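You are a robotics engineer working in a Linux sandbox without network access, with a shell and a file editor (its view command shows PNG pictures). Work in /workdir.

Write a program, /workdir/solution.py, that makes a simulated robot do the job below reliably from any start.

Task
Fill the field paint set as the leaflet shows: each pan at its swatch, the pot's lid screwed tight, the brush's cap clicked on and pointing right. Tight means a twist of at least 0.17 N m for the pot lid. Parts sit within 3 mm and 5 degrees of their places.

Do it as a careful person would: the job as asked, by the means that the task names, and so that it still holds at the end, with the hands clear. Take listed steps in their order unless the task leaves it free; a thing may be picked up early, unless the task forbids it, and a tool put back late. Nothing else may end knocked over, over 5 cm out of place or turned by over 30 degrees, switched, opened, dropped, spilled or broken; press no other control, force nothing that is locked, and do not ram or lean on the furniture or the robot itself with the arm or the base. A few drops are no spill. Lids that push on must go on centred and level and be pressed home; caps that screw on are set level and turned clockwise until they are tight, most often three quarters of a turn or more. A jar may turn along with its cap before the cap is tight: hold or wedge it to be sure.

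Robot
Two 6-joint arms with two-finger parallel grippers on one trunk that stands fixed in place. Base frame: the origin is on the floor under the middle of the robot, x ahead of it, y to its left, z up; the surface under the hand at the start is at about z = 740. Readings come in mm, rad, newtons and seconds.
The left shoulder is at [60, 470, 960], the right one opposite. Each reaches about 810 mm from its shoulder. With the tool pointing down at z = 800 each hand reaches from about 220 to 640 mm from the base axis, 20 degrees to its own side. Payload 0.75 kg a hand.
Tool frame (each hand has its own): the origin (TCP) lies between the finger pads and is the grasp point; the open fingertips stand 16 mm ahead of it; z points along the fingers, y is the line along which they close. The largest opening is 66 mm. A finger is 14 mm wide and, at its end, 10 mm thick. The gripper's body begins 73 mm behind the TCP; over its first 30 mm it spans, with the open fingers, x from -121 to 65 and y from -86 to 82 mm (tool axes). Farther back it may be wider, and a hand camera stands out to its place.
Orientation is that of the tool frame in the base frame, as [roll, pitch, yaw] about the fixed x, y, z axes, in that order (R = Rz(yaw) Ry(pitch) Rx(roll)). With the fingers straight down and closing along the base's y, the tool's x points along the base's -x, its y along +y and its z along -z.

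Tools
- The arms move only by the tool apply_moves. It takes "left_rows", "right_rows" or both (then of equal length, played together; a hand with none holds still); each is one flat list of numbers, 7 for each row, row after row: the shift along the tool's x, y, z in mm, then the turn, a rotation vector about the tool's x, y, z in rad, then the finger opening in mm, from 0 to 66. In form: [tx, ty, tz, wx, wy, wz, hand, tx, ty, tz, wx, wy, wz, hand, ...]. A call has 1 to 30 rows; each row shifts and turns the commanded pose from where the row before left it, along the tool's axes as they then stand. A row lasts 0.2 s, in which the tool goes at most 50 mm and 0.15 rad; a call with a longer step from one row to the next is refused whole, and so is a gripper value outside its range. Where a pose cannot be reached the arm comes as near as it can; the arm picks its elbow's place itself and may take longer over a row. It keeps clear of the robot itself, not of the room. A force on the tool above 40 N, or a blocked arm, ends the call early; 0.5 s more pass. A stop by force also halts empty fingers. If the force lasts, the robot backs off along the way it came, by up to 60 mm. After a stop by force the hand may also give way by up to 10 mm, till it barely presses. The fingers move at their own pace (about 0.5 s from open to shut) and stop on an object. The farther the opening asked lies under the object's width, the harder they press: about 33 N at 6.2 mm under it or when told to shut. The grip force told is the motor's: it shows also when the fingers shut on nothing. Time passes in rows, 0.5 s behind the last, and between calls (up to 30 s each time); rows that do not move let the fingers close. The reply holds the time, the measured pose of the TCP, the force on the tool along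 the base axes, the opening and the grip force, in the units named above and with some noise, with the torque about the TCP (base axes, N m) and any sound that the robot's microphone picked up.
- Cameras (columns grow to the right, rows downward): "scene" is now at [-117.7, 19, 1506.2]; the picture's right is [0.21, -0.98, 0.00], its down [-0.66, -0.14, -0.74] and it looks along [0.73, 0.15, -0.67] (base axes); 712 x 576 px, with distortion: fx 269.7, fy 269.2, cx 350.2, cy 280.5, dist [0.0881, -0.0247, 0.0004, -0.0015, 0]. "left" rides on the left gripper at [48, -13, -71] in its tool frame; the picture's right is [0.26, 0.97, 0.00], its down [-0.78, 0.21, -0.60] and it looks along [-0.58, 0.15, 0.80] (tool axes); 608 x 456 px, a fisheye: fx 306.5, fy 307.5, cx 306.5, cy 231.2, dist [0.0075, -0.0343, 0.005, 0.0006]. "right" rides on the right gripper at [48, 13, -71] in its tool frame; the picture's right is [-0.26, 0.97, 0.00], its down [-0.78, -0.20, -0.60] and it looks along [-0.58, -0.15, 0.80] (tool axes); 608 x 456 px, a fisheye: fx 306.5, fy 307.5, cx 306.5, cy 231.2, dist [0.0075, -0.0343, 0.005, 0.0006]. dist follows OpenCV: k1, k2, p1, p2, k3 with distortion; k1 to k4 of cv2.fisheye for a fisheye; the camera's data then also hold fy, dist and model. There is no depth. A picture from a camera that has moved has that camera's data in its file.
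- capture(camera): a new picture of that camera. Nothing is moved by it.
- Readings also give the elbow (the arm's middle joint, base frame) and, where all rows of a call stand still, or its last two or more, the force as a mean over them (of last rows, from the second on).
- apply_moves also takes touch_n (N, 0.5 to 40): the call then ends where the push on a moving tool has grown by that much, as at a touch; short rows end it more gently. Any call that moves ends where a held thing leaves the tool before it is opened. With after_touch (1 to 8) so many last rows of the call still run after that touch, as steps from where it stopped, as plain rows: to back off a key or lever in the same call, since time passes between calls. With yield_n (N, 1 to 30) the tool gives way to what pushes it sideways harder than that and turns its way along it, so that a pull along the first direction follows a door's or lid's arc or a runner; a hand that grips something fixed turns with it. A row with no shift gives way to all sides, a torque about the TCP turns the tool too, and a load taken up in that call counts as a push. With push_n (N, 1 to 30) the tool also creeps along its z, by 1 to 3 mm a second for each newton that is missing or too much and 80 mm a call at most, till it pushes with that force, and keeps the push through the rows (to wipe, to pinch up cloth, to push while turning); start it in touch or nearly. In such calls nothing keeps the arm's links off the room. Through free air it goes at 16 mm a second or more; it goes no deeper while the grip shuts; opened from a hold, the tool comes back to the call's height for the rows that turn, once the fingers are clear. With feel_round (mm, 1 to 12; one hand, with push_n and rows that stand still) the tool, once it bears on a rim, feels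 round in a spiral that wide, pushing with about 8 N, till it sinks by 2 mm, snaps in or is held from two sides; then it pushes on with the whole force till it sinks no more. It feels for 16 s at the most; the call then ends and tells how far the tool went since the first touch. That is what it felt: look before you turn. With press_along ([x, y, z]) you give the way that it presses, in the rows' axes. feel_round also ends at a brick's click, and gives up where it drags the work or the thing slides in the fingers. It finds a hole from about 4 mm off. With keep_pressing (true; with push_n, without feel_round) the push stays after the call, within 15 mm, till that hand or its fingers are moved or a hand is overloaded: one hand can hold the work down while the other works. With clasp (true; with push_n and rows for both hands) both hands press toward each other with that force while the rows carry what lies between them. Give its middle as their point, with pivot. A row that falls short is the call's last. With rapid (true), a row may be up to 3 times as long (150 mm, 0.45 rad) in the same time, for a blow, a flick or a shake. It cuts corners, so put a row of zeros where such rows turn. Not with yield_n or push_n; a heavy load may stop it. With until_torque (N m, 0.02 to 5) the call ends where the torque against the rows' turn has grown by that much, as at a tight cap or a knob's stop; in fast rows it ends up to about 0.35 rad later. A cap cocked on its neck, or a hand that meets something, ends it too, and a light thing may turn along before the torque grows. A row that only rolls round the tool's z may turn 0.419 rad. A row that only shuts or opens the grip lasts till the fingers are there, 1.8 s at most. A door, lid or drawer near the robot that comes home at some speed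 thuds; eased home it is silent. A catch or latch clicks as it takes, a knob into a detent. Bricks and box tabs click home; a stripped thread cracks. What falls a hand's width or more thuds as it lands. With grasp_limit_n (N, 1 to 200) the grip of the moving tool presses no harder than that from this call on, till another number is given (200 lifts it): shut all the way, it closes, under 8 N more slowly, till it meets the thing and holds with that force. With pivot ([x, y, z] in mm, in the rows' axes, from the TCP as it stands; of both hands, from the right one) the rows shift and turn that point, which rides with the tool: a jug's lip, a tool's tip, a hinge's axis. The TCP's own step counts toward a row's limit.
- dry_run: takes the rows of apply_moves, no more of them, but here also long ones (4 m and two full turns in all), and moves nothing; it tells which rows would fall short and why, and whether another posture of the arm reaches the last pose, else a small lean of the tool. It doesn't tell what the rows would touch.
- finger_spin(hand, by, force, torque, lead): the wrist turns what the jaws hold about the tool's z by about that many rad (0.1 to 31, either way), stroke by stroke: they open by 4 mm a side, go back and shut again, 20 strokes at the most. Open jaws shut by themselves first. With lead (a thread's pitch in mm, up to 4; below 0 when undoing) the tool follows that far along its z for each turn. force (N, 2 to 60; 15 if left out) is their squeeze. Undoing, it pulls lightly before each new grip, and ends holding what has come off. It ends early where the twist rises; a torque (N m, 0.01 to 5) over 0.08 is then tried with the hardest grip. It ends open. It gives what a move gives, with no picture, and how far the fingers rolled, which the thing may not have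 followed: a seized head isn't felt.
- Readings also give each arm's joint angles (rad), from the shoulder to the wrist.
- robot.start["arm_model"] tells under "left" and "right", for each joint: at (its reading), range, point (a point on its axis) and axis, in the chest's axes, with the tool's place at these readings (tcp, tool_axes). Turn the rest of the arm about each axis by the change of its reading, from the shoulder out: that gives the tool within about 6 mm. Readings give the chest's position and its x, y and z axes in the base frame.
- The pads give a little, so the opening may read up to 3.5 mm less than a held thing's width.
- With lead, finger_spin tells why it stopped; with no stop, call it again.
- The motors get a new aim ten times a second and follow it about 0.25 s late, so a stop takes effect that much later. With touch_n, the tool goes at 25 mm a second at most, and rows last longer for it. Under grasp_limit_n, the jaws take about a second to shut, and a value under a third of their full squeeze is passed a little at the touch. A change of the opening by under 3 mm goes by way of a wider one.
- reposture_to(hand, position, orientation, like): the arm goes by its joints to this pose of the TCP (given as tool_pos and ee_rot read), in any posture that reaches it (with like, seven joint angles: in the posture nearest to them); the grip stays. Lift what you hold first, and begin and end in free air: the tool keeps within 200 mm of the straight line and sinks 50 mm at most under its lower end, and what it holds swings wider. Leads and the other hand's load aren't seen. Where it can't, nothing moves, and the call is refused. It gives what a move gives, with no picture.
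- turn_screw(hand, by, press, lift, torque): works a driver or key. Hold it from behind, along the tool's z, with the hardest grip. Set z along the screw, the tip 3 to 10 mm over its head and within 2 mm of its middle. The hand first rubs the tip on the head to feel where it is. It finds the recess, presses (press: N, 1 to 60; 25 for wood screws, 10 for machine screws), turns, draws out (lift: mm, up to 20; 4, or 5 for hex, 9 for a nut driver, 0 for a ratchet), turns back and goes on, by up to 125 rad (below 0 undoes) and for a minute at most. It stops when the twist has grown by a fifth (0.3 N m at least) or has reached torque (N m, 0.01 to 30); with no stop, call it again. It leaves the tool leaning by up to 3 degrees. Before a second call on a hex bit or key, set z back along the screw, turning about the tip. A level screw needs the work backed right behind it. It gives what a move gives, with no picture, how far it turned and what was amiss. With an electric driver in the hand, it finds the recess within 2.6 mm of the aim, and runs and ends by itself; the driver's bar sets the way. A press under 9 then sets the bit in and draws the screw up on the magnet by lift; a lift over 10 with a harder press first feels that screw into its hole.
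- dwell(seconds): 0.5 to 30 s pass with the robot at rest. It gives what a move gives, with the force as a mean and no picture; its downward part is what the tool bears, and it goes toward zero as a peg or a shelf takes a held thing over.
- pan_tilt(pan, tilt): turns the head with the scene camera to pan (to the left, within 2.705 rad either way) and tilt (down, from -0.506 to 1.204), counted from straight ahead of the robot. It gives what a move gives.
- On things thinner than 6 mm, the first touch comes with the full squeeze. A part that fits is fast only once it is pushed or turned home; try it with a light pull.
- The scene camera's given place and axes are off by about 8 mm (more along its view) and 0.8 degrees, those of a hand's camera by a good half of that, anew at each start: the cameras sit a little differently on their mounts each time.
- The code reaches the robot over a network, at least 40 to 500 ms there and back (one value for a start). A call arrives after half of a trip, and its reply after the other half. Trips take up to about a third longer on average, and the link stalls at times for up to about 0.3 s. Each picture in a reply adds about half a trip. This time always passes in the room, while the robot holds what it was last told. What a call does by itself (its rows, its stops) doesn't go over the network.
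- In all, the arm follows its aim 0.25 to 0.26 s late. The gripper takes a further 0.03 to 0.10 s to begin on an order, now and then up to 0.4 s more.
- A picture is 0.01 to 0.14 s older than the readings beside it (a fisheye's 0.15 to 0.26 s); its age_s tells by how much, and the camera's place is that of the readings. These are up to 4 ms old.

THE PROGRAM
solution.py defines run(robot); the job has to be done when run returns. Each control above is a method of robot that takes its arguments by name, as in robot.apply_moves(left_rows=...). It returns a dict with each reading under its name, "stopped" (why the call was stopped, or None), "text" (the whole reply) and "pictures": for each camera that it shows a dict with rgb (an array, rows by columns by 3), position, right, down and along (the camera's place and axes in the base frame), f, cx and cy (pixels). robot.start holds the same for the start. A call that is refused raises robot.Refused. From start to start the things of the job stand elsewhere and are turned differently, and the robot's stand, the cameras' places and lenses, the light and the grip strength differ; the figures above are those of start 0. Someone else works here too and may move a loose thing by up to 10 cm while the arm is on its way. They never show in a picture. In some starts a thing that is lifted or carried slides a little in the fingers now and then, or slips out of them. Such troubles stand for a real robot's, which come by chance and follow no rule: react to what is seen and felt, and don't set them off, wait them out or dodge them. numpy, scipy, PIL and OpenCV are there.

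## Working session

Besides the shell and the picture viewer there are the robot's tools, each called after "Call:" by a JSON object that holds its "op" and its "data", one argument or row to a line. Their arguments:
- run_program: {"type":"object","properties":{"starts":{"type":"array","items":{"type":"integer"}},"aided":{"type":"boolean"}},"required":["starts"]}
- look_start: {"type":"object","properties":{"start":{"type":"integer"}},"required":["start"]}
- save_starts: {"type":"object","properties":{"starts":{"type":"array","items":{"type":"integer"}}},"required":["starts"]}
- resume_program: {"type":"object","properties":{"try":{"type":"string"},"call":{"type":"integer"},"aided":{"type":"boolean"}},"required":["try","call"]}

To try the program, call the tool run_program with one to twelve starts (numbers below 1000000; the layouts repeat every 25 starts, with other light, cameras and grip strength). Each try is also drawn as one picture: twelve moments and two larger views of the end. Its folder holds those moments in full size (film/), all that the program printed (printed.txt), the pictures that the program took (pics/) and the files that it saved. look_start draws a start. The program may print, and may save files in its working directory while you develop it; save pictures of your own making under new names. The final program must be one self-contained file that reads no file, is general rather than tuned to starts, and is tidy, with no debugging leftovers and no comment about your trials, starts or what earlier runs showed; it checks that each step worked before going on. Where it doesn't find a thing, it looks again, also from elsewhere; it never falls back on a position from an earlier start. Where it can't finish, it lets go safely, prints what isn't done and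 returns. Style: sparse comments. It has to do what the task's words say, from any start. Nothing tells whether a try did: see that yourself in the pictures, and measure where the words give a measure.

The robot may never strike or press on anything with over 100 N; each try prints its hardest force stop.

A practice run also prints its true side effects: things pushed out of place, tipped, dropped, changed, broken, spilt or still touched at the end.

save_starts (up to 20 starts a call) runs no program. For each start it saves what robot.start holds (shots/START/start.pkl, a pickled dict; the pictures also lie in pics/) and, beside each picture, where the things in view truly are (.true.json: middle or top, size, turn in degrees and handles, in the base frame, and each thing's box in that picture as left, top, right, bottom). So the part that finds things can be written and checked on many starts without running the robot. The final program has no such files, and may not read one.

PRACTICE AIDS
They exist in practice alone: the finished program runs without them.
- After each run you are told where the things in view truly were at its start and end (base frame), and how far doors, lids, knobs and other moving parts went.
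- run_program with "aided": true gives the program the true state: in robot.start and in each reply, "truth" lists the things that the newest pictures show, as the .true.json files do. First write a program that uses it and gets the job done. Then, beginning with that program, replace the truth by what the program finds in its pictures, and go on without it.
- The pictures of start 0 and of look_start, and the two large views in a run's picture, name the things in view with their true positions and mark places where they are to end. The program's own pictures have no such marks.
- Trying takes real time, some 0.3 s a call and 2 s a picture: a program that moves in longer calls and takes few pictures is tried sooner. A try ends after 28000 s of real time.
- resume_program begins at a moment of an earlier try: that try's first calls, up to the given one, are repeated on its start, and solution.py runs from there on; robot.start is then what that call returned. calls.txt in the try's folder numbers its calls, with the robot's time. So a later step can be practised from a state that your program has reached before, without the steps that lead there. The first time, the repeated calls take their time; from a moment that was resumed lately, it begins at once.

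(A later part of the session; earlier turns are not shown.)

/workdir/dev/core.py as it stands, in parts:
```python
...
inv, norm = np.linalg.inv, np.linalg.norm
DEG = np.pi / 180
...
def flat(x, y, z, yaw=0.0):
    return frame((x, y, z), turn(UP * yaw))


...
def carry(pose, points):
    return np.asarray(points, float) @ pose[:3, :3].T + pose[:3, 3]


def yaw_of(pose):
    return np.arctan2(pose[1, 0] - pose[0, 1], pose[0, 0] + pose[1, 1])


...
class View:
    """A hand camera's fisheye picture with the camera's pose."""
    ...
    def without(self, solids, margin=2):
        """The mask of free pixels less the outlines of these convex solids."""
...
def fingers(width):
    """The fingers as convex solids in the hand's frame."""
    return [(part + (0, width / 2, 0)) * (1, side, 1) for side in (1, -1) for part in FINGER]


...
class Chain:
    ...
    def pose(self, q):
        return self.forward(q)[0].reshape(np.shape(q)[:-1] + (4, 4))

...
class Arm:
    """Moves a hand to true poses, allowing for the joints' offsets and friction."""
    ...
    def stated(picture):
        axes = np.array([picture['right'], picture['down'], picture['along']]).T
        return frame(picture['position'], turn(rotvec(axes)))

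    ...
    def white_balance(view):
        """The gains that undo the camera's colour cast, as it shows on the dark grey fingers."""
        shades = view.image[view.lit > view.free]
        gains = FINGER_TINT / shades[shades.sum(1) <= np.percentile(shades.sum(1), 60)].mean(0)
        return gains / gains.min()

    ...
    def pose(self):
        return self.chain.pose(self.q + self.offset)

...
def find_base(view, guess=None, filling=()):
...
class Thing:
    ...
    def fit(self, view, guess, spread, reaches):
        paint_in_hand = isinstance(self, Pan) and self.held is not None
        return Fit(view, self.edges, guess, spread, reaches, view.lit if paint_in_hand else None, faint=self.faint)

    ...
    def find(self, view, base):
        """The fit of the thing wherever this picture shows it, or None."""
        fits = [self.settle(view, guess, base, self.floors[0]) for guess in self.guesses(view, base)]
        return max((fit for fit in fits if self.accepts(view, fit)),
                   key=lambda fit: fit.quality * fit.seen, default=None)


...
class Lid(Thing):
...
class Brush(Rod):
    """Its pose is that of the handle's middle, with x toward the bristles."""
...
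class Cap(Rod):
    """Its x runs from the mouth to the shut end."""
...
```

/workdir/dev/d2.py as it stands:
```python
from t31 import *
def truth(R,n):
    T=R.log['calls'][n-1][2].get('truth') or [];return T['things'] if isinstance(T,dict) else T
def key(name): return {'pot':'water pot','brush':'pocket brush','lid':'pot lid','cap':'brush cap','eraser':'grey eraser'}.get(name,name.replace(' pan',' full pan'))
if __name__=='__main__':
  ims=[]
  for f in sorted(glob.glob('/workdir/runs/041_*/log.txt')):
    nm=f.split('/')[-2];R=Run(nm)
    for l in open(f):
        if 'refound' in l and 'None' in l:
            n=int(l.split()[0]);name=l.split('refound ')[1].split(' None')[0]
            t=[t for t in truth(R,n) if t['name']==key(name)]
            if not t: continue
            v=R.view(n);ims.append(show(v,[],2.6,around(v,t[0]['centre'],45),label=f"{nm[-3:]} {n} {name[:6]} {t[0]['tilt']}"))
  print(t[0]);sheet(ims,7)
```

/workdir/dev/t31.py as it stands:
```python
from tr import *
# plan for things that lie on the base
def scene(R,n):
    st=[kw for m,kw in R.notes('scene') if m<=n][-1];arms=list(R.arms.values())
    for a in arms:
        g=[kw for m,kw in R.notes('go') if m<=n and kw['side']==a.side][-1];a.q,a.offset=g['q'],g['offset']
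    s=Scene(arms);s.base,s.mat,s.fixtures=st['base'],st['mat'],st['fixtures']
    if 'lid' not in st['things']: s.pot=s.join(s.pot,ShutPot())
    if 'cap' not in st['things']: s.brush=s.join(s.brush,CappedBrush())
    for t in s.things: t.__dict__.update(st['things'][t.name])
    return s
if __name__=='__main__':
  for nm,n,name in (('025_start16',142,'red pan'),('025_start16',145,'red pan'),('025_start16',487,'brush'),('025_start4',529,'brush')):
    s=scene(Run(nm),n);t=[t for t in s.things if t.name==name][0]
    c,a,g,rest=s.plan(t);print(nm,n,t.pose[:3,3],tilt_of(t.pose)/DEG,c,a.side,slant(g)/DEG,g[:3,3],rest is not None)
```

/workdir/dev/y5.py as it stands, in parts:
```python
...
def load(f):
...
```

Call:
{"op": "run_program", "data": {
  "starts": [423,425,426,427,428,429,430,431,432,433,434,435],
  "aided": false
}}

```text
start 423: the program ran to its end; ended at 1101 s after 507 calls; force stops 0; side effects: none; picture: runs/048_start423/film.png
truly, at the start (base frame, mm): paint set base middle [384.0, -31.0, 760.0], turned -88.0 degrees; yellow full pan middle [578.0, 2.0, 757.0], turned -79.0 degrees; orange full pan middle [506.0, -106.0, 757.0], turned 170.0 degrees; red full pan middle [589.0, 48.0, 757.0], turned 153.0 degrees; pink full pan middle [475.0, -175.0, 757.0], turned -22.0 degrees; purple full pan middle [533.0, -33.0, 757.0], turned -138.0 degrees; blue full pan middle [609.0, -143.0, 757.0], turned 2.0 degrees; teal full pan middle [510.0, 78.0, 757.0], turned -79.0 degrees; green full pan middle [580.0, -50.0, 757.0], turned -84.0 degrees; brown full pan middle [512.0, 26.0, 757.0], turned -84.0 degrees; mixing plate middle [525.0, 158.0, 758.0], turned -179.0 degrees; grey eraser middle [541.0, -315.0, 755.0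], turned 48.0 degrees; water pot middle [294.0, -272.0, 771.0], turned 29.0 degrees; pocket brush middle [366.0, 127.0, 765.0], turned -88.0 degrees; pot lid middle [440.0, -274.0, 757.0], turned 67.0 degrees; brush cap middle [357.0, 192.0, 765.0], turned -88.0 degrees
truly, at the end (base frame, mm): paint set base middle [383.0, -19.0, 760.0], turned -87.0 degrees; yellow full pan middle [411.0, 75.0, 770.0], turned -87.0 degrees; orange full pan middle [413.0, 52.0, 770.0], turned -87.0 degrees; red full pan middle [414.0, 29.0, 770.0], turned 93.0 degrees; pink full pan middle [415.0, 6.0, 770.0], turned 93.0 degrees; purple full pan middle [417.0, -17.0, 770.0], turned -87.0 degrees; blue full pan middle [418.0, -40.0, 770.0], turned 93.0 degrees; teal full pan middle [419.0, -63.0, 770.0], turned -87.0 degrees; green full pan middle [421.0, -86.0, 770.0], turned 93.0 degrees; brown full pan middle [422.0, -109.0, 770.0], turned -87.0 degrees; mixing plate middle [351.0, 38.0, 771.0], turned 93.0 degrees; grey eraser middle [356.0, -38.0, 771.0], turned 93.0 degrees; water pot middle [359.0, -96.0, 784.0], turned -72.0 degrees; pocket brush middle [314.0, -61.0, 770.0], turned -176.0 degrees; pot lid middle [359.0, -96.0, 800.0], turned 154.0 degrees; brush cap middle [316.0, -100.0, 770.0], turned -176.0 degrees
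The paint set is filled.

start 425: the program ran to its end; ended at 1099 s after 503 calls; force stops 0; side effects: none; picture: runs/048_start425/film.png
truly, at the start (base frame, mm): paint set base middle [390.0, 81.0, 760.0], turned -94.0 degrees; yellow full pan middle [587.0, 93.0, 757.0], turned -85.0 degrees; orange full pan middle [525.0, -21.0, 757.0], turned 113.0 degrees; red full pan middle [590.0, 145.0, 757.0], turned -108.0 degrees; pink full pan middle [502.0, -97.0, 757.0], turned -4.0 degrees; purple full pan middle [531.0, 30.0, 757.0], turned -77.0 degrees; blue full pan middle [574.0, -98.0, 757.0], turned 111.0 degrees; teal full pan middle [551.0, 202.0, 757.0], turned -117.0 degrees; green full pan middle [597.0, 5.0, 757.0], turned -91.0 degrees; brown full pan middle [524.0, 124.0, 757.0], turned -90.0 degrees; mixing plate middle [375.0, 401.0, 753.0], turned 130.0 degrees; grey eraser middle [576.0, -48.0, 758.0], turned -95.0 degrees; water pot middle [373.0, -153.0, 771.0], turned 171.0 degrees; pocket brush middle [390.0, 241.0, 765.0], turned -94.0 degrees; pot lid middle [457.0, -166.0, 757.0], turned 62.0 degrees; brush cap middle [388.0, 306.0, 765.0], turned -94.0 degrees
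truly, at the end (base frame, mm): paint set base middle [380.0, 97.0, 760.0], turned -95.0 degrees; yellow full pan middle [421.0, 186.0, 770.0], turned -95.0 degrees; orange full pan middle [419.0, 163.0, 770.0], turned -95.0 degrees; red full pan middle [417.0, 140.0, 770.0], turned 85.0 degrees; pink full pan middle [415.0, 117.0, 770.0], turned -95.0 degrees; purple full pan middle [414.0, 94.0, 770.0], turned -95.0 degrees; blue full pan middle [412.0, 71.0, 770.0], turned -95.0 degrees; teal full pan middle [410.0, 49.0, 770.0], turned -95.0 degrees; green full pan middle [408.0, 26.0, 770.0], turned 85.0 degrees; brown full pan middle [406.0, 3.0, 770.0], turned -95.0 degrees; mixing plate middle [356.0, 158.0, 771.0], turned 85.0 degrees; grey eraser middle [351.0, 82.0, 771.0], turned -95.0 degrees; water pot middle [346.0, 24.0, 784.0], turned 18.0 degrees; pocket brush middle [307.0, 65.0, 770.0], turned 175.0 degrees; pot lid middle [346.0, 24.0, 800.0], turned 86.0 degrees; brush cap middle [304.0, 26.0, 770.0], turned 175.0 degrees
The paint set is filled.

start 426: the program ran to its end; ended at 1257 s after 499 calls; force stops 0; side effects: none; picture: runs/048_start426/film.png
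truly, at the start (base frame, mm): paint set base middle [390.0, -10.0, 760.0], turned -90.0 degrees; yellow full pan middle [585.0, 16.0, 757.0], turned -81.0 degrees; orange full pan middle [520.0, -62.0, 757.0], turned -81.0 degrees; red full pan middle [587.0, 82.0, 757.0], turned -74.0 degrees; pink full pan middle [446.0, -156.0, 757.0], turned 17.0 degrees; purple full pan middle [520.0, -10.0, 757.0], turned -104.0 degrees; blue full pan middle [570.0, -158.0, 757.0], turned -40.0 degrees; teal full pan middle [520.0, 94.0, 757.0], turned -81.0 degrees; green full pan middle [585.0, -36.0, 757.0], turned -86.0 degrees; brown full pan middle [520.0, 42.0, 757.0], turned -86.0 degrees; mixing plate middle [547.0, 215.0, 758.0], turned 85.0 degrees; grey eraser middle [540.0, -267.0, 758.0], turned 165.0 degrees; water pot middle [319.0, -225.0, 771.0], turned 109.0 degrees; pocket brush middle [378.0, 149.0, 765.0], turned -90.0 degrees; pot lid middle [414.0, -255.0, 757.0], turned -45.0 degrees; brush cap middle [372.0, 214.0, 765.0], turned -90.0 degrees
truly, at the end (base frame, mm): paint set base middle [383.0, -4.0, 760.0], turned -90.0 degrees; yellow full pan middle [417.0, 88.0, 770.0], turned -90.0 degrees; orange full pan middle [417.0, 65.0, 770.0], turned -90.0 degrees; red full pan middle [417.0, 42.0, 770.0], turned 90.0 degrees; pink full pan middle [418.0, 19.0, 770.0], turned 90.0 degrees; purple full pan middle [418.0, -4.0, 770.0], turned -90.0 degrees; blue full pan middle [417.0, -27.0, 770.0], turned 90.0 degrees; teal full pan middle [418.0, -50.0, 770.0], turned -90.0 degrees; green full pan middle [418.0, -73.0, 770.0], turned 90.0 degrees; brown full pan middle [418.0, -96.0, 770.0], turned -89.0 degrees; mixing plate middle [355.0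, 53.0, 771.0], turned 91.0 degrees; grey eraser middle [355.0, -22.0, 771.0], turned 90.0 degrees; water pot middle [356.0, -80.0, 784.0], turned 21.0 degrees; pocket brush middle [313.0, -42.0, 770.0], turned -180.0 degrees; pot lid middle [356.0, -80.0, 800.0], turned 50.0 degrees; brush cap middle [313.0, -81.0, 770.0], turned -180.0 degrees
The paint set is filled.

start 427: the program ran to its end; ended at 1094 s after 530 calls; force stops 0; side effects: none; picture: runs/048_start427/film.png
truly, at the start (base frame, mm): paint set base middle [391.0, -69.0, 760.0], turned -92.0 degrees; yellow full pan middle [607.0, -36.0, 757.0], turned 123.0 degrees; orange full pan middle [519.0, -125.0, 757.0], turned -83.0 degrees; red full pan middle [585.0, 55.0, 757.0], turned -14.0 degrees; pink full pan middle [518.0, -224.0, 757.0], turned 91.0 degrees; purple full pan middle [521.0, -73.0, 757.0], turned -106.0 degrees; blue full pan middle [610.0, -208.0, 757.0], turned 140.0 degrees; teal full pan middle [524.0, 31.0, 757.0], turned -83.0 degrees; green full pan middle [544.0, -162.0, 757.0], turned 78.0 degrees; brown full pan middle [522.0, -21.0, 757.0], turned -88.0 degrees; mixing plate middle [508.0, 234.0, 754.0], turned 131.0 degrees; grey eraser middle [539.0, -351.0, 758.0], turned 147.0 degrees; water pot middle [290.0, -306.0, 771.0], turned 116.0 degrees; pocket brush middle [384.0, 91.0, 765.0], turned -92.0 degrees; pot lid middle [435.0, -241.0, 757.0], turned 49.0 degrees; brush cap middle [381.0, 156.0, 765.0], turned -92.0 degrees
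truly, at the end (base frame, mm): paint set base middle [394.0, -58.0, 760.0], turned -90.0 degrees; yellow full pan middle [429.0, 34.0, 770.0], turned 90.0 degrees; orange full pan middle [429.0, 11.0, 770.0], turned -90.0 degrees; red full pan middle [429.0, -12.0, 770.0], turned -90.0 degrees; pink full pan middle [428.0, -35.0, 770.0], turned 90.0 degrees; purple full pan middle [428.0, -57.0, 770.0], turned -90.0 degrees; blue full pan middle [428.0, -80.0, 770.0], turned -90.0 degrees; teal full pan middle [428.0, -103.0, 770.0], turned -90.0 degrees; green full pan middle [428.0, -126.0, 770.0], turned 89.0 degrees; brown full pan middle [428.0, -149.0, 770.0], turned -90.0 degrees; mixing plate middle [367.0, 1.0, 771.0], turned 90.0 degrees; grey eraser middle [366.0, -75.0, 771.0], turned 90.0 degrees; water pot middle [366.0, -134.0, 784.0], turned 15.0 degrees; pocket brush middle [323.0, -95.0, 770.0], turned 180.0 degrees; pot lid middle [366.0, -134.0, 800.0], turned 126.0 degrees; brush cap middle [323.0, -134.0, 770.0], turned 180.0 degrees
The paint set is filled.

start 428: the program ran to its end; ended at 1329 s after 583 calls; force stops 0; side effects: none; picture: runs/048_start428/film.png
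truly, at the start (base frame, mm): paint set base middle [384.0, -23.0, 760.0], turned -92.0 degrees; yellow full pan middle [579.0, 32.0, 757.0], turned -21.0 degrees; orange full pan middle [508.0, -126.0, 757.0], turned 1.0 degrees; red full pan middle [577.0, 94.0, 757.0], turned 132.0 degrees; pink full pan middle [550.0, -160.0, 757.0], turned -24.0 degrees; purple full pan middle [515.0, -51.0, 757.0], turned -167.0 degrees; blue full pan middle [576.0, -109.0, 757.0], turned -106.0 degrees; teal full pan middle [495.0, 115.0, 757.0], turned 179.0 degrees; green full pan middle [578.0, -57.0, 757.0], turned -88.0 degrees; brown full pan middle [531.0, 12.0, 757.0], turned 119.0 degrees; mixing plate middle [484.0, 262.0, 756.0], turned 34.0 degrees; grey eraser middle [538.0, -306.0, 758.0], turned -22.0 degrees; water pot middle [317.0, -202.0, 771.0], turned -8.0 degrees; pocket brush middle [379.0, 137.0, 765.0], turned -92.0 degrees; pot lid middle [385.0, -192.0, 757.0], turned -2.0 degrees; brush cap middle [375.0, 202.0, 765.0], turned -92.0 degrees
truly, at the end (base frame, mm): paint set base middle [383.0, 1.0, 760.0], turned -91.0 degrees; yellow full pan middle [419.0, 92.0, 770.0], turned -91.0 degrees; orange full pan middle [418.0, 70.0, 770.0], turned 89.0 degrees; red full pan middle [418.0, 46.0, 770.0], turned 89.0 degrees; pink full pan middle [418.0, 23.0, 770.0], turned -91.0 degrees; purple full pan middle [417.0, 0.0, 770.0], turned -91.0 degrees; blue full pan middle [417.0, -23.0, 770.0], turned -91.0 degrees; teal full pan middle [417.0, -46.0, 770.0], turned 89.0 degrees; green full pan middle [417.0, -69.0, 770.0], turned -91.0 degrees; brown full pan middle [416.0, -91.0, 770.0], turned 89.0 degrees; mixing plate middle [355.0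, 59.0, 771.0], turned -91.0 degrees; grey eraser middle [355.0, -16.0, 771.0], turned 88.0 degrees; water pot middle [354.0, -75.0, 784.0], turned -108.0 degrees; pocket brush middle [312.0, -36.0, 770.0], turned 179.0 degrees; pot lid middle [354.0, -75.0, 800.0], turned 75.0 degrees; brush cap middle [312.0, -75.0, 770.0], turned 179.0 degrees
The paint set is filled.

start 429: the program ran to its end; ended at 1158 s after 488 calls; force stops 0; side effects: none; picture: runs/048_start429/film.png
truly, at the start (base frame, mm): paint set base middle [349.0, -88.0, 760.0], turned 94.0 degrees; yellow full pan middle [573.0, -10.0, 757.0], turned -79.0 degrees; orange full pan middle [511.0, -90.0, 757.0], turned -79.0 degrees; red full pan middle [556.0, 91.0, 757.0], turned 83.0 degrees; pink full pan middle [517.0, -214.0, 757.0], turned -70.0 degrees; purple full pan middle [509.0, -38.0, 757.0], turned -102.0 degrees; blue full pan middle [533.0, -144.0, 757.0], turned -72.0 degrees; teal full pan middle [459.0, 98.0, 757.0], turned 79.0 degrees; green full pan middle [575.0, -62.0, 757.0], turned -84.0 degrees; brown full pan middle [508.0, 14.0, 757.0], turned -84.0 degrees; mixing plate middle [418.0, 258.0, 755.0], turned 145.0 degrees; grey eraser middle [575.0, 44.0, 758.0], turned -163.0 degrees; water pot middle [350.0, -279.0, 771.0], turned -38.0 degrees; pocket brush middle [362.0, 117.0, 765.0], turned -88.0 degrees; pot lid middle [451.0, -240.0, 757.0], turned -88.0 degrees; brush cap middle [354.0, 182.0, 765.0], turned -88.0 degrees
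truly, at the end (base frame, mm): paint set base middle [351.0, -101.0, 760.0], turned 96.0 degrees; yellow full pan middle [327.0, -196.0, 770.0], turned 96.0 degrees; orange full pan middle [324.0, -173.0, 770.0], turned 96.0 degrees; red full pan middle [322.0, -150.0, 770.0], turned 96.0 degrees; pink full pan middle [320.0, -127.0, 770.0], turned -84.0 degrees; purple full pan middle [318.0, -104.0, 770.0], turned -84.0 degrees; blue full pan middle [315.0, -81.0, 770.0], turned 96.0 degrees; teal full pan middle [313.0, -58.0, 770.0], turned 96.0 degrees; green full pan middle [311.0, -35.0, 770.0], turned -84.0 degrees; brown full pan middle [308.0, -13.0, 770.0], turned -84.0 degrees; mixing plate middle [385.0, -155.0, 771.0], turned 96.0 degrees; grey eraser middle [378.0, -81.0, 771.0], turned -85.0 degrees; water pot middle [371.0, -23.0, 784.0], turned -117.0 degrees; pocket brush middle [418.0, -56.0, 770.0], turned 6.0 degrees; pot lid middle [371.0, -23.0, 800.0], turned 12.0 degrees; brush cap middle [415.0, -17.0, 770.0], turned 6.0 degrees
The paint set is filled.

start 430: the program ran to its end; ended at 1033 s after 498 calls; force stops 0; side effects: none; picture: runs/048_start430/film.png
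truly, at the start (base frame, mm): paint set base middle [389.0, 57.0, 760.0], turned -91.0 degrees; yellow full pan middle [585.0, 79.0, 757.0], turned -82.0 degrees; orange full pan middle [518.0, 2.0, 757.0], turned -82.0 degrees; red full pan middle [604.0, 160.0, 757.0], turned 54.0 degrees; pink full pan middle [510.0, -98.0, 757.0], turned -174.0 degrees; purple full pan middle [519.0, 54.0, 757.0], turned -105.0 degrees; blue full pan middle [565.0, -94.0, 757.0], turned -133.0 degrees; teal full pan middle [530.0, 166.0, 757.0], turned -174.0 degrees; green full pan middle [567.0, 27.0, 757.0], turned -71.0 degrees; brown full pan middle [530.0, 99.0, 757.0], turned -59.0 degrees; mixing plate middle [471.0, 331.0, 758.0], turned 117.0 degrees; grey eraser middle [394.0, -232.0, 755.0], turned -146.0 degrees; water pot middle [337.0, -185.0, 771.0], turned 163.0 degrees; pocket brush middle [380.0, 216.0, 765.0], turned -91.0 degrees; pot lid middle [439.0, -131.0, 757.0], turned -105.0 degrees; brush cap middle [375.0, 281.0, 765.0], turned -91.0 degrees
truly, at the end (base frame, mm): paint set base middle [382.0, 70.0, 760.0], turned -88.0 degrees; yellow full pan middle [414.0, 163.0, 770.0], turned 92.0 degrees; orange full pan middle [414.0, 140.0, 770.0], turned 92.0 degrees; red full pan middle [415.0, 117.0, 770.0], turned 92.0 degrees; pink full pan middle [416.0, 94.0, 770.0], turned -88.0 degrees; purple full pan middle [416.0, 71.0, 770.0], turned -88.0 degrees; blue full pan middle [417.0, 48.0, 770.0], turned -88.0 degrees; teal full pan middle [417.0, 25.0, 770.0], turned 92.0 degrees; green full pan middle [418.0, 3.0, 770.0], turned -89.0 degrees; brown full pan middle [419.0, -21.0, 770.0], turned -88.0 degrees; mixing plate middle [352.0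, 128.0, 771.0], turned 92.0 degrees; grey eraser middle [354.0, 52.0, 771.0], turned -88.0 degrees; water pot middle [356.0, -7.0, 784.0], turned 5.0 degrees; pocket brush middle [313.0, 31.0, 770.0], turned -178.0 degrees; pot lid middle [356.0, -7.0, 800.0], turned -72.0 degrees; brush cap middle [314.0, -9.0, 770.0], turned -178.0 degrees
The paint set is filled.

start 431: the program ran to its end; ended at 1328 s after 541 calls; force stops 0; side effects: none; picture: runs/048_start431/film.png
truly, at the start (base frame, mm): paint set base middle [376.0, -7.0, 760.0], turned -89.0 degrees; yellow full pan middle [570.0, 22.0, 757.0], turned -80.0 degrees; orange full pan middle [529.0, -134.0, 757.0], turned 148.0 degrees; red full pan middle [560.0, 77.0, 757.0], turned -46.0 degrees; pink full pan middle [519.0, -188.0, 757.0], turned -19.0 degrees; purple full pan middle [506.0, -5.0, 757.0], turned -103.0 degrees; blue full pan middle [572.0, -82.0, 757.0], turned -103.0 degrees; teal full pan middle [504.0, 131.0, 757.0], turned -51.0 degrees; green full pan middle [598.0, -35.0, 757.0], turned 56.0 degrees; brown full pan middle [505.0, 47.0, 757.0], turned -85.0 degrees; mixing plate middle [383.0, 315.0, 753.0], turned -58.0 degrees; grey eraser middle [320.0, -279.0, 758.0], turned 78.0 degrees; water pot middle [344.0, -208.0, 771.0], turned -89.0 degrees; pocket brush middle [361.0, 152.0, 765.0], turned -89.0 degrees; pot lid middle [429.0, -234.0, 757.0], turned 0.0 degrees; brush cap middle [354.0, 217.0, 765.0], turned -89.0 degrees
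truly, at the end (base frame, mm): paint set base middle [375.0, 7.0, 760.0], turned -86.0 degrees; yellow full pan middle [403.0, 100.0, 770.0], turned -86.0 degrees; orange full pan middle [404.0, 77.0, 770.0], turned -86.0 degrees; red full pan middle [406.0, 55.0, 770.0], turned -86.0 degrees; pink full pan middle [407.0, 32.0, 770.0], turned 94.0 degrees; purple full pan middle [409.0, 9.0, 770.0], turned -86.0 degrees; blue full pan middle [411.0, -14.0, 770.0], turned -86.0 degrees; teal full pan middle [412.0, -37.0, 770.0], turned -86.0 degrees; green full pan middle [413.0, -60.0, 770.0], turned 94.0 degrees; brown full pan middle [415.0, -83.0, 770.0], turned 94.0 degrees; mixing plate middle [343.0, 63.0, 771.0], turned -86.0 degrees; grey eraser middle [348.0, -12.0, 771.0], turned 94.0 degrees; water pot middle [352.0, -70.0, 784.0], turned -180.0 degrees; pocket brush middle [307.0, -35.0, 770.0], turned -176.0 degrees; pot lid middle [352.0, -70.0, 800.0], turned 105.0 degrees; brush cap middle [309.0, -75.0, 770.0], turned -176.0 degrees
The paint set is filled.

start 432: the program ran to its end; ended at 1205 s after 562 calls; force stops 0; side effects: none; picture: runs/048_start432/film.png
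truly, at the start (base frame, mm): paint set base middle [371.0, -6.0, 760.0], turned -89.0 degrees; yellow full pan middle [565.0, 23.0, 757.0], turned -80.0 degrees; orange full pan middle [487.0, -87.0, 757.0], turned 173.0 degrees; red full pan middle [576.0, 82.0, 757.0], turned 168.0 degrees; pink full pan middle [516.0, -153.0, 757.0], turned 24.0 degrees; purple full pan middle [501.0, -4.0, 757.0], turned -103.0 degrees; blue full pan middle [582.0, -110.0, 757.0], turned 57.0 degrees; teal full pan middle [489.0, 94.0, 757.0], turned 148.0 degrees; green full pan middle [566.0, -29.0, 757.0], turned -85.0 degrees; brown full pan middle [500.0, 48.0, 757.0], turned -85.0 degrees; mixing plate middle [538.0, 240.0, 758.0], turned 12.0 degrees; grey eraser middle [557.0, -256.0, 758.0], turned 171.0 degrees; water pot middle [310.0, -183.0, 771.0], turned 129.0 degrees; pocket brush middle [356.0, 153.0, 765.0], turned -89.0 degrees; pot lid middle [437.0, -253.0, 757.0], turned -133.0 degrees; brush cap middle [349.0, 217.0, 765.0], turned -89.0 degrees
truly, at the end (base frame, mm): paint set base middle [373.0, 30.0, 760.0], turned -89.0 degrees; yellow full pan middle [405.0, 123.0, 770.0], turned 91.0 degrees; orange full pan middle [406.0, 100.0, 770.0], turned -89.0 degrees; red full pan middle [406.0, 77.0, 770.0], turned -89.0 degrees; pink full pan middle [407.0, 54.0, 770.0], turned 91.0 degrees; purple full pan middle [407.0, 31.0, 770.0], turned -88.0 degrees; blue full pan middle [408.0, 8.0, 770.0], turned 91.0 degrees; teal full pan middle [408.0, -15.0, 770.0], turned 92.0 degrees; green full pan middle [409.0, -38.0, 770.0], turned -89.0 degrees; brown full pan middle [409.0, -61.0, 770.0], turned -89.0 degrees; mixing plate middle [344.0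, 87.0, 771.0], turned -88.0 degrees; grey eraser middle [346.0, 13.0, 771.0], turned -88.0 degrees; water pot middle [347.0, -47.0, 784.0], turned 48.0 degrees; pocket brush middle [356.0, 153.0, 765.0], turned -89.0 degrees; pot lid middle [347.0, -47.0, 800.0], turned -30.0 degrees; brush cap middle [348.0, 218.0, 765.0], turned -89.0 degrees
Not done: the brush is not in its place. no way was found to bring the brush to its place
Not done: the cap is not in its place.

start 433: the program ran to its end; ended at 1036 s after 467 calls; force stops 0; side effects: none; picture: runs/048_start433/film.png
truly, at the start (base frame, mm): paint set base middle [340.0, -60.0, 760.0], turned -90.0 degrees; yellow full pan middle [535.0, -34.0, 757.0], turned -81.0 degrees; orange full pan middle [470.0, -112.0, 757.0], turned -81.0 degrees; red full pan middle [564.0, 18.0, 757.0], turned 141.0 degrees; pink full pan middle [501.0, -156.0, 757.0], turned -65.0 degrees; purple full pan middle [456.0, -53.0, 757.0], turned -25.0 degrees; blue full pan middle [535.0, -219.0, 757.0], turned 91.0 degrees; teal full pan middle [457.0, 51.0, 757.0], turned -41.0 degrees; green full pan middle [551.0, -80.0, 757.0], turned -34.0 degrees; brown full pan middle [470.0, -8.0, 757.0], turned -86.0 degrees; mixing plate middle [434.0, 242.0, 753.0], turned -170.0 degrees; grey eraser middle [369.0, -349.0, 755.0], turned 45.0 degrees; water pot middle [282.0, -253.0, 771.0], turned -8.0 degrees; pocket brush middle [328.0, 99.0, 765.0], turned -90.0 degrees; pot lid middle [441.0, -278.0, 757.0], turned 2.0 degrees; brush cap middle [322.0, 164.0, 765.0], turned -90.0 degrees
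truly, at the end (base frame, mm): paint set base middle [346.0, -53.0, 760.0], turned -86.0 degrees; yellow full pan middle [374.0, 41.0, 770.0], turned -86.0 degrees; orange full pan middle [376.0, 19.0, 770.0], turned -86.0 degrees; red full pan middle [377.0, -4.0, 770.0], turned 94.0 degrees; pink full pan middle [379.0, -27.0, 770.0], turned -86.0 degrees; purple full pan middle [380.0, -50.0, 770.0], turned 94.0 degrees; blue full pan middle [382.0, -73.0, 770.0], turned 94.0 degrees; teal full pan middle [384.0, -96.0, 770.0], turned -86.0 degrees; green full pan middle [385.0, -119.0, 770.0], turned -86.0 degrees; brown full pan middle [387.0, -142.0, 770.0], turned -86.0 degrees; mixing plate middle [314.0, 4.0, 771.0], turned 94.0 degrees; grey eraser middle [320.0, -71.0, 771.0], turned 94.0 degrees; water pot middle [323.0, -131.0, 784.0], turned 162.0 degrees; pocket brush middle [278.0, -95.0, 770.0], turned -176.0 degrees; pot lid middle [323.0, -131.0, 800.0], turned -4.0 degrees; brush cap middle [281.0, -134.0, 770.0], turned -176.0 degrees
The paint set is filled.

start 434: the program ran to its end; ended at 1142 s after 476 calls; force stops 0; side effects: none; picture: runs/048_start434/film.png
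truly, at the start (base frame, mm): paint set base middle [340.0, -71.0, 760.0], turned -89.0 degrees; yellow full pan middle [535.0, -42.0, 757.0], turned -80.0 degrees; orange full pan middle [471.0, -108.0, 757.0], turned 92.0 degrees; red full pan middle [534.0, 10.0, 757.0], turned -103.0 degrees; pink full pan middle [472.0, -173.0, 757.0], turned -85.0 degrees; purple full pan middle [470.0, -69.0, 757.0], turned -103.0 degrees; blue full pan middle [512.0, -216.0, 757.0], turned -172.0 degrees; teal full pan middle [468.0, 35.0, 757.0], turned -80.0 degrees; green full pan middle [536.0, -94.0, 757.0], turned -85.0 degrees; brown full pan middle [469.0, -17.0, 757.0], turned -85.0 degrees; mixing plate middle [559.0, 171.0, 758.0], turned -38.0 degrees; grey eraser middle [479.0, -311.0, 758.0], turned 14.0 degrees; water pot middle [345.0, -275.0, 771.0], turned 45.0 degrees; pocket brush middle [325.0, 88.0, 765.0], turned -89.0 degrees; pot lid middle [409.0, -270.0, 757.0], turned -89.0 degrees; brush cap middle [318.0, 153.0, 765.0], turned -89.0 degrees
truly, at the end (base frame, mm): paint set base middle [342.0, -65.0, 760.0], turned -85.0 degrees; yellow full pan middle [369.0, 30.0, 770.0], turned -85.0 degrees; orange full pan middle [371.0, 7.0, 770.0], turned 95.0 degrees; red full pan middle [373.0, -16.0, 770.0], turned -85.0 degrees; pink full pan middle [374.0, -39.0, 770.0], turned -85.0 degrees; purple full pan middle [376.0, -62.0, 770.0], turned -85.0 degrees; blue full pan middle [378.0, -84.0, 770.0], turned -85.0 degrees; teal full pan middle [380.0, -107.0, 770.0], turned -85.0 degrees; green full pan middle [382.0, -130.0, 770.0], turned -85.0 degrees; brown full pan middle [384.0, -153.0, 770.0], turned -85.0 degrees; mixing plate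 middle [309.0, -9.0, 771.0], turned -85.0 degrees; grey eraser middle [316.0, -84.0, 771.0], turned 95.0 degrees; water pot middle [321.0, -142.0, 784.0], turned -65.0 degrees; pocket brush middle [274.0, -108.0, 770.0], turned -175.0 degrees; pot lid middle [321.0, -142.0, 800.0], turned -14.0 degrees; brush cap middle [278.0, -147.0, 770.0], turned -175.0 degrees
The paint set is filled.

start 435: the program ran to its end; ended at 1138 s after 521 calls; force stops 0; side effects: none; picture: runs/048_start435/film.png
truly, at the start (base frame, mm): paint set base middle [388.0, -30.0, 760.0], turned -88.0 degrees; yellow full pan middle [582.0, 2.0, 757.0], turned -79.0 degrees; orange full pan middle [504.0, -80.0, 757.0], turned 158.0 degrees; red full pan middle [566.0, 77.0, 757.0], turned 177.0 degrees; pink full pan middle [521.0, -130.0, 757.0], turned -84.0 degrees; purple full pan middle [533.0, -31.0, 757.0], turned -78.0 degrees; blue full pan middle [572.0, -161.0, 757.0], turned 169.0 degrees; teal full pan middle [515.0, 78.0, 757.0], turned -79.0 degrees; green full pan middle [603.0, -49.0, 757.0], turned -31.0 degrees; brown full pan middle [517.0, 26.0, 757.0], turned -84.0 degrees; mixing plate middle [401.0, 261.0, 756.0], turned 36.0 degrees; grey eraser middle [533.0, -220.0, 758.0], turned -22.0 degrees; water pot middle [375.0, -265.0, 771.0], turned 104.0 degrees; pocket brush middle [372.0, 129.0, 765.0], turned -88.0 degrees; pot lid middle [448.0, -186.0, 757.0], turned -164.0 degrees; brush cap middle [364.0, 194.0, 765.0], turned -88.0 degrees
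truly, at the end (base frame, mm): paint set base middle [388.0, -25.0, 760.0], turned -87.0 degrees; yellow full pan middle [417.0, 69.0, 770.0], turned -87.0 degrees; orange full pan middle [418.0, 46.0, 770.0], turned -87.0 degrees; red full pan middle [419.0, 23.0, 770.0], turned 93.0 degrees; pink full pan middle [421.0, 0.0, 770.0], turned -87.0 degrees; purple full pan middle [421.0, -23.0, 770.0], turned -87.0 degrees; blue full pan middle [423.0, -46.0, 770.0], turned -87.0 degrees; teal full pan middle [424.0, -69.0, 770.0], turned -87.0 degrees; green full pan middle [426.0, -92.0, 770.0], turned -86.0 degrees; brown full pan middle [427.0, -115.0, 770.0], turned -87.0 degrees; mixing plate middle [356.0, 32.0, 771.0], turned -87.0 degrees; grey eraser middle [361.0, -43.0, 771.0], turned 93.0 degrees; water pot middle [365.0, -103.0, 784.0], turned 48.0 degrees; pocket brush middle [320.0, -66.0, 770.0], turned -177.0 degrees; pot lid middle [365.0, -103.0, 800.0], turned -47.0 degrees; brush cap middle [322.0, -106.0, 770.0], turned -177.0 degrees
The paint set is filled.
```

View /workdir/runs/048_start432/film.png

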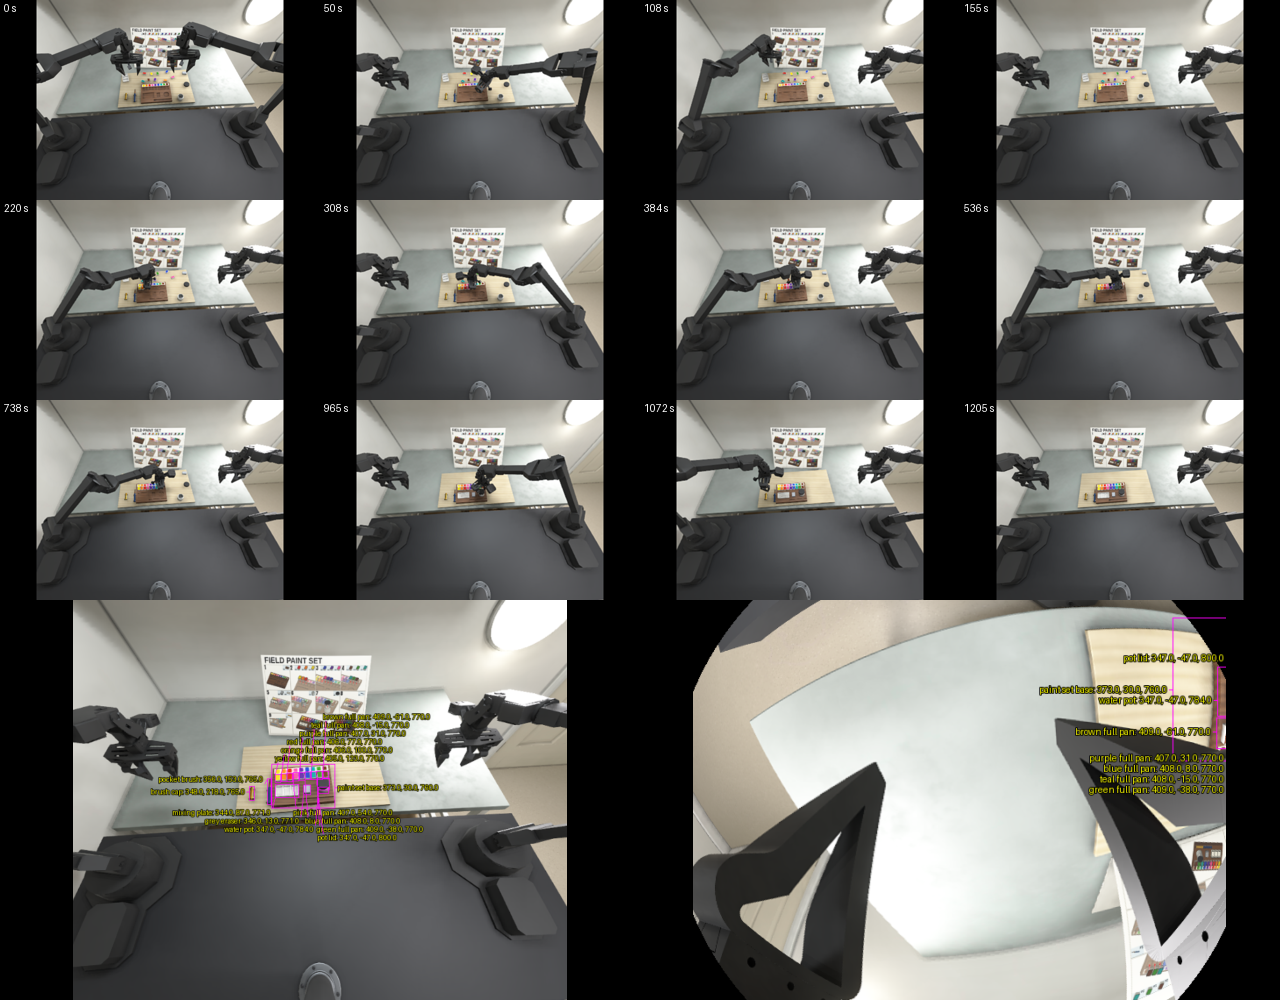

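```bash
cd /workdir/dev; ls ../runs/048_start432 ../runs/048_start432/film; ls ../runs/048_start432/pics | tail -8; cat ../runs/048_start432/printed.txt; cat mosaic.py; sed -n 1,60p y5.py; cat src/d_base.py | head -70
```

```text
../runs/048_start432:
calls.txt
film
film.png
pics
printed.txt
solution.py

../runs/048_start432/film:
00_0s.png
01_50s.png
02_108s.png
03_155s.png
04_220s.png
05_308s.png
06_384s.png
07_536s.png
08_738s.png
09_965s.png
10_1072s.png
11_1205s.png
602_left.json
602_left.png
605_right.json
605_right.png
608_left.json
608_left.png
612_right.json
612_right.png
Not done: the brush is not in its place. no way was found to bring the brush to its place
Not done: the cap is not in its place. 
import sys,glob,cv2,numpy as np
run=sys.argv[1]; a,b=int(sys.argv[2]),int(sys.argv[3]); cols=int(sys.argv[4]) if len(sys.argv)>4 else 3
fs=[f for f in sorted(glob.glob(f'/workdir/runs/{run}/pics/*.png'),key=lambda f:int(f.split('/')[-1].split('_')[0])) if a<=int(f.split('/')[-1].split('_')[0])<=b and 'scene' not in f]
ims=[]
for f in fs:
    im=cv2.imread(f); cv2.putText(im,f.split('/')[-1],(5,20),0,0.7,(0,255,0),2); ims.append(im)
while len(ims)%cols: ims.append(np.zeros_like(ims[0]))
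M=np.vstack([np.hstack(ims[i:i+cols]) for i in range(0,len(ims),cols)])
s=min(1,1850/M.shape[1],1850/M.shape[0]); cv2.imwrite('img/a.png',cv2.resize(M,None,fx=s,fy=s,interpolation=cv2.INTER_AREA)); print(len(fs))
from d2 import *
import os
import json,core
D='/workdir/runs/045_start407/pics/'
R=Run('043_start307'); A=R.arms
def scene407():
    s=Scene(list(A.values())); s.base=flat(367,4,769,-88*DEG)
    for t in s.pans+[s.eraser,s.plate,s.pot]: t.pose,t.placed=s.base@t.seat,True
    return s
def load(f):
    side=f.split('_')[1]; pic=json.load(open(D+f+'.json')); pic['rgb']=cv2.imread(D+f+'.png')[:,:,::-1]
    a=A[side]; pose=Arm.stated(pic); v=View(pic,pose); hand=pose@inv(a.stated_mount)
    v.free=v.without([carry(hand,p) for p in fingers(66)],8); g=Arm.white_balance(v)
    s=scene407(); v.colours=np.minimum(v.image*np.float32(g),255)
    fill=[t for t in s.things if t.placed]; fit=find_base(v,s.base,fill)
    if fit is None:
        for row in swatch_rows(v):
            p=base_from_swatches(v,*row,fill); fit=fit_base(v,p,fill,1.5)
            if fit: break
    if fit is None: return None
    v.pose=s.base@inv(fit.pose)@v.pose; v.arm=a
    return v
if __name__=='__main__':
    V={}
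    fs=sorted((f[:-4] for f in os.listdir(D) if f.endswith('png')),key=lambda f:int(f.split('_')[0]))
    for f in fs:
        n=int(f.split('_')[0])
        if 357<n<450 or 4224<n<4244 or n>4270 and n<4345:
            v=load(f)
            if v is not None: v.arm=None; V[f]=v
    print(list(V)); pickle.dump(V,open('v407.pkl','wb'))


# ---------------------------------------------------------------- the paint set's base

# Hues of the swatches from left to right; the base's x runs to the right, its z starts at its top.
HUES = {'yellow': 57, 'orange': 31, 'red': 3, 'pink': 330, 'purple': 269,
        'blue': 227, 'teal': 177, 'green': 105, 'brown': 16}
SWATCHES = np.array([((i - 4) * 23.0, 68.2, 0) for i in range(9)])
GROOVE_Y, GROOVE_END, GROOVE_WIDTH = -71.0, -20.2, 13.3
BASE_SIZE = np.array([226.0, 170.0, 18.0])
HOLLOWS = {f'{name} pan': (x, 34.0, 19.8, 30.8) for name, x in zip(HUES, SWATCHES[:, 0])}
HOLLOWS.update({'mixing plate': (-58.0, -28.0, 86.2, 49.3), 'eraser': (17.0, -28.0, 25.2, 37.2),
                'pot': (76.0, -28.0, 43.2, 43.2)})
DEPTH = 5.0
STRIP_EDGES = rectangle(0, 68.2, 0, 212, 24, DARKER, step=4)
OUTER_EDGES = rectangle(0, 0, 0, *BASE_SIZE[:2], BRIGHTER, step=5)
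HOLLOW_EDGES = np.vstack([ring(x, y, 0, w / 2, BRIGHTER, 36)
                          if name == 'pot' else rectangle(x, y, 0, w, l, BRIGHTER, step=4)
                          for name, (x, y, w, l) in HOLLOWS.items()]
                         + [rectangle(46.4, GROOVE_Y, 0, 133.2, GROOVE_WIDTH, BRIGHTER, step=5)])
HOLLOW_EDGES = HOLLOW_EDGES[HOLLOW_EDGES[:, 0] < 112]


def on_base(base, pose):
    return (np.abs(carry(inv(base), pose[:3, 3])[:2]) < BASE_SIZE[:2] / 2).all()


def in_groove(base, pose):
    x, y, _ = carry(inv(base), pose[:3, 3])
    return GROOVE_END < x < BASE_SIZE[0] / 2 + 10 and abs(y - GROOVE_Y) < GROOVE_WIDTH


def base_edges(eye):
    facing = (np.cross(OUTER_EDGES[:, 3:6], UP) * (eye - OUTER_EDGES[:, :3])).sum(1) > 0
    return np.vstack([STRIP_EDGES, HOLLOW_EDGES, OUTER_EDGES[~facing]])


def paint_masks(image):
    """For each paint, the pixels that may be of its colour."""
    hue, saturation, value = cv2.split(cv2.cvtColor(image / 255, cv2.COLOR_RGB2HSV))
    off = {name: np.abs(wrap(hue - centre, 360)) for name, centre in HUES.items()}
    bright = value / np.percentile(value, 75)
    masks = {name: (off[name] < 22) & (saturation > 0.3) & (bright > 0.25) for name in HUES}
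    masks['yellow'] = (off['yellow'] < 13) & (saturation > 0.5) & (bright > 0.6)
    masks['orange'] = (off['orange'] < 13) & (saturation > 0.6) & (bright > 0.75)
    masks['red'] = (off['red'] < 10) & (saturation > 0.6) & (bright > 0.55)
    masks['pink'] &= np.abs(wrap(hue - 322, 360)) < 24
    masks['brown'] = (off['brown'] < 12) & (saturation > 0.5) & (bright < 0.8) & (bright > 0.15)
    return masks


def blobs(mask, least):
    count, labels, stats, centres = cv2.connectedComponentsWithStats(mask.astype(np.uint8), connectivity=4)
    return ((centres[i], labels == i) for i in range(1, count) if stats[i, 4] >= least)


def swatch_rows(view):
    """Colours that stand in a row as the swatches do: the base's rough pose, their order and pixels."""
    marks = [(i, centre) for i, name in enumerate(list(HUES)[:8])
             for centre, _ in blobs(view.paints[name] & (view.free > 0), 14)]
    if len(marks) < 3:
        return []
    order, pixels = np.array([mark[0] for mark in marks]), np.array([mark[1] for mark in marks])
    places = view.on_level(pixels, BASE_Z)[:, :2]
    rows, best = [], []
    for a, b in zip(*np.nonzero(order[None] > order[:, None] + 1)):
        step = (places[b] - places[a]) / (order[b] - order[a])
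        if 18 < norm(step) < 29:
            miss = norm(places - places[a] - np.outer(order - order[a], step), axis=1)
            middle = places[a] + (4 - order[a]) * step
```

```bash
cd /workdir/dev; export OMP_NUM_THREADS=1 OPENBLAS_NUM_THREADS=1; cat > z5.py <<'E'
from d2 import *
import os,json,sys
R=Run('043_start307'); A=R.arms
def track(D,lo,hi):
    fs=sorted((f[:-4] for f in os.listdir(D) if f.endswith('png') and 'scene' not in f),key=lambda f:int(f.split('_')[0]))
    T={int(l.split()[0]):l.split()[1] for l in open(D+'../calls.txt') if l[0].isdigit()}
    last=None
    for f in fs:
        n=int(f.split('_')[0])
        if not lo<=n<hi: continue
        side=f.split('_')[1]; pic=json.load(open(D+f+'.json')); pic['rgb']=cv2.imread(D+f+'.png')[:,:,::-1]
        a=A[side]; pose=Arm.stated(pic); v=View(pic,pose); hand=pose@inv(a.stated_mount)
        v.free=v.without([carry(hand,p) for p in fingers(66)],8); g=Arm.white_balance(v)
        v.colours=np.minimum(v.image*np.float32(g),255)
        try: fit=find_base(v,None,[])
        except Exception as e: fit=None
        if fit is None: print(f,'-',hand[:3,3].round(),flush=True); continue
        ref=flat(371,-6,769,-89*DEG); v.pose=ref@inv(fit.pose)@v.pose; out=[]
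        for t in (Brush(),Cap(),Lid()):
            b=t.find(v,ref)
            if b: out.append((t.name,carry(inv(ref),b.pose[:3,3]).round().tolist()))
        print(f,fit.pose[:3,3].round(),round(yaw_of(fit.pose)/DEG),'hand',carry(inv(fit.pose),hand[:3,3]).round(),out,flush=True)
track('/workdir/runs/048_start432/pics/',int(sys.argv[1]),int(sys.argv[2]))
E
(timeout 250 python3 z5.py 0 260 > o1.txt 2>&1 &  timeout 250 python3 z5.py 260 620 > o2.txt 2>&1; wait); cat o1.txt o2.txt | grep -v " - " | cut -c1-170
```

```text
000_left [383. -21. 766.] -89 hand [-140.  -37.  238.] []
000_right [369.  -0. 768.] -87 hand [142. -46. 248.] []
004_left [371. -21. 763.] -89 hand [-39.   8. 127.] []
006_left [372. -22. 764.] -89 hand [-45. -11. 162.] []
011_left [365. -15. 763.] -89 hand [-50.  43.  99.] []
014_left [368. -21. 769.] -90 hand [-50. -13.  61.] []
016_left [381.   9. 762.] -89 hand [-10.   7.  90.] []
020_right [378.  23. 767.] -87 hand [ 50. -21. 161.] []
023_right [378.  29. 766.] -87 hand [ 11. -43. 111.] [('brush', [-132.0, -43.0, -6.0]), ('cap', [-197.0, -28.0, -5.0])]
025_right [381.  18. 764.] -88 hand [ 57.  27. 106.] []
028_right [374.  21. 767.] -87 hand [ 52. -21.  69.] []
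030_right [377.  23. 767.] -87 hand [45.  9. 93.] []
035_right [368.  17. 765.] -87 hand [259.  10. 123.] [('lid', [276.0, 56.0, -15.0])]
038_right [378.  12. 758.] -87 hand [ 96. 195.  99.] []
041_right [365.  19. 767.] -87 hand [316. -54. 123.] []
048_left [375.  11. 761.] -89 hand [ -3. 192.  39.] []
054_left [375.  13. 762.] -89 hand [ -1. 192.  22.] []
058_left [383.  24. 765.] -90 hand [-90.  28.  38.] []
082_right [381.  18. 764.] -87 hand [-82.  36.  36.] []
095_right [382.  19. 764.] -87 hand [-84.  31.  46.] []
109_left [384.  25. 764.] -90 hand [-41.  29.  36.] []
120_left [383.  27. 764.] -89 hand [-44.  26.  43.] []
131_right [379.  21. 765.] -86 hand [-31.  34.  34.] []
142_right [378.  22. 765.] -86 hand [-32.  33.  40.] []
145_right [376.  19. 760.] -87 hand [ 29. 132.  33.] []
157_right [375.  19. 761.] -86 hand [ 26. 131.  20.] []
170_right [377.  22. 765.] -86 hand [-12.  31.  40.] []
203_left [374.  17. 762.] -88 hand [40. 41. 36.] []
214_left [373.  18. 762.] -88 hand [44. 38. 45.] []
233_right [369.  24. 765.] -85 hand [157.  29.  31.] []
263_left [373.  18. 764.] -88 hand [84. 39. 33.] []
272_left [372.  19. 764.] -88 hand [86. 41. 36.] []
280_left [371.  19. 764.] -89 hand [82. 40. 37.] []
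294_left [378.  20. 765.] -89 hand [-80. 130.  25.] []
296_left [379.  20. 773.] -89 hand [-79. 125.  37.] []
301_left [378.  20. 761.] -89 hand [-80. 129.  19.] []
304_left [371.  19. 762.] -89 hand [86. 38. 37.] []
315_left [371.  19. 762.] -89 hand [86. 39. 36.] []
327_left [371.  19. 762.] -89 hand [87. 38. 36.] []
341_left [378.  20. 760.] -89 hand [-80. 132.  23.] []
343_left [379.  17. 769.] -89 hand [-83. 129.  39.] []
351_left [378.  20. 761.] -89 hand [-80. 132.  18.] []
353_left [370.  19. 762.] -89 hand [85. 38. 36.] []
363_left [370.  19. 762.] -89 hand [85. 38. 39.] []
374_left [370.  19. 762.] -89 hand [86. 39. 38.] []
398_left [370.  19. 762.] -89 hand [85. 38. 35.] []
412_left [370.  20. 762.] -89 hand [87. 39. 41.] []
553_right [368.  32. 768.] -86 hand [ 83. -18.  61.] [('lid', [76.0, -27.0, 31.0])]
558_left [370.  17. 774.] -90 hand [-137.  -48.  119.] [('brush', [-122.0, -36.0, -8.0]), ('cap', [-187.0, -20.0, -6.0])]
560_left [379.  16. 768.] -89 hand [-130.  -60.  121.] [('brush', [-123.0, -36.0, -6.0]), ('cap', [-188.0, -21.0, -4.0])]
565_left [370.  17. 774.] -90 hand [-135.  -49.  118.] [('brush', [-122.0, -36.0, -8.0]), ('cap', [-187.0, -20.0, -6.0])]
567_left [379.  17. 768.] -89 hand [-129.  -58.  120.] [('brush', [-123.0, -36.0, -6.0]), ('cap', [-188.0, -20.0, -4.0])]
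571_left [370.  17. 774.] -90 hand [-137.  -48.  118.] [('brush', [-122.0, -35.0, -9.0]), ('cap', [-187.0, -20.0, -6.0])]
573_left [378.  11. 770.] -88 hand [-137.  -59.  115.] [('brush', [-129.0, -35.0, -8.0]), ('cap', [-192.0, -19.0, -7.0])]
577_left [370.  17. 774.] -90 hand [-136.  -47.  118.] [('brush', [-122.0, -35.0, -9.0]), ('cap', [-186.0, -19.0, -5.0])]
588_left [379.  16. 768.] -89 hand [-128.  -59.  125.] [('brush', [-123.0, -36.0, -6.0]), ('cap', [-188.0, -21.0, -4.0])]
592_left [370.  17. 774.] -90 hand [-137.  -46.  118.] [('brush', [-122.0, -35.0, -9.0]), ('cap', [-186.0, -19.0, -5.0])]
594_left [379.  17. 768.] -89 hand [-130.  -58.  122.] [('brush', [-123.0, -36.0, -6.0]), ('cap', [-188.0, -20.0, -4.0])]
598_left [370.  17. 774.] -90 hand [-137.  -48.  118.] [('brush', [-122.0, -35.0, -9.0]), ('cap', [-186.0, -19.0, -5.0])]
```

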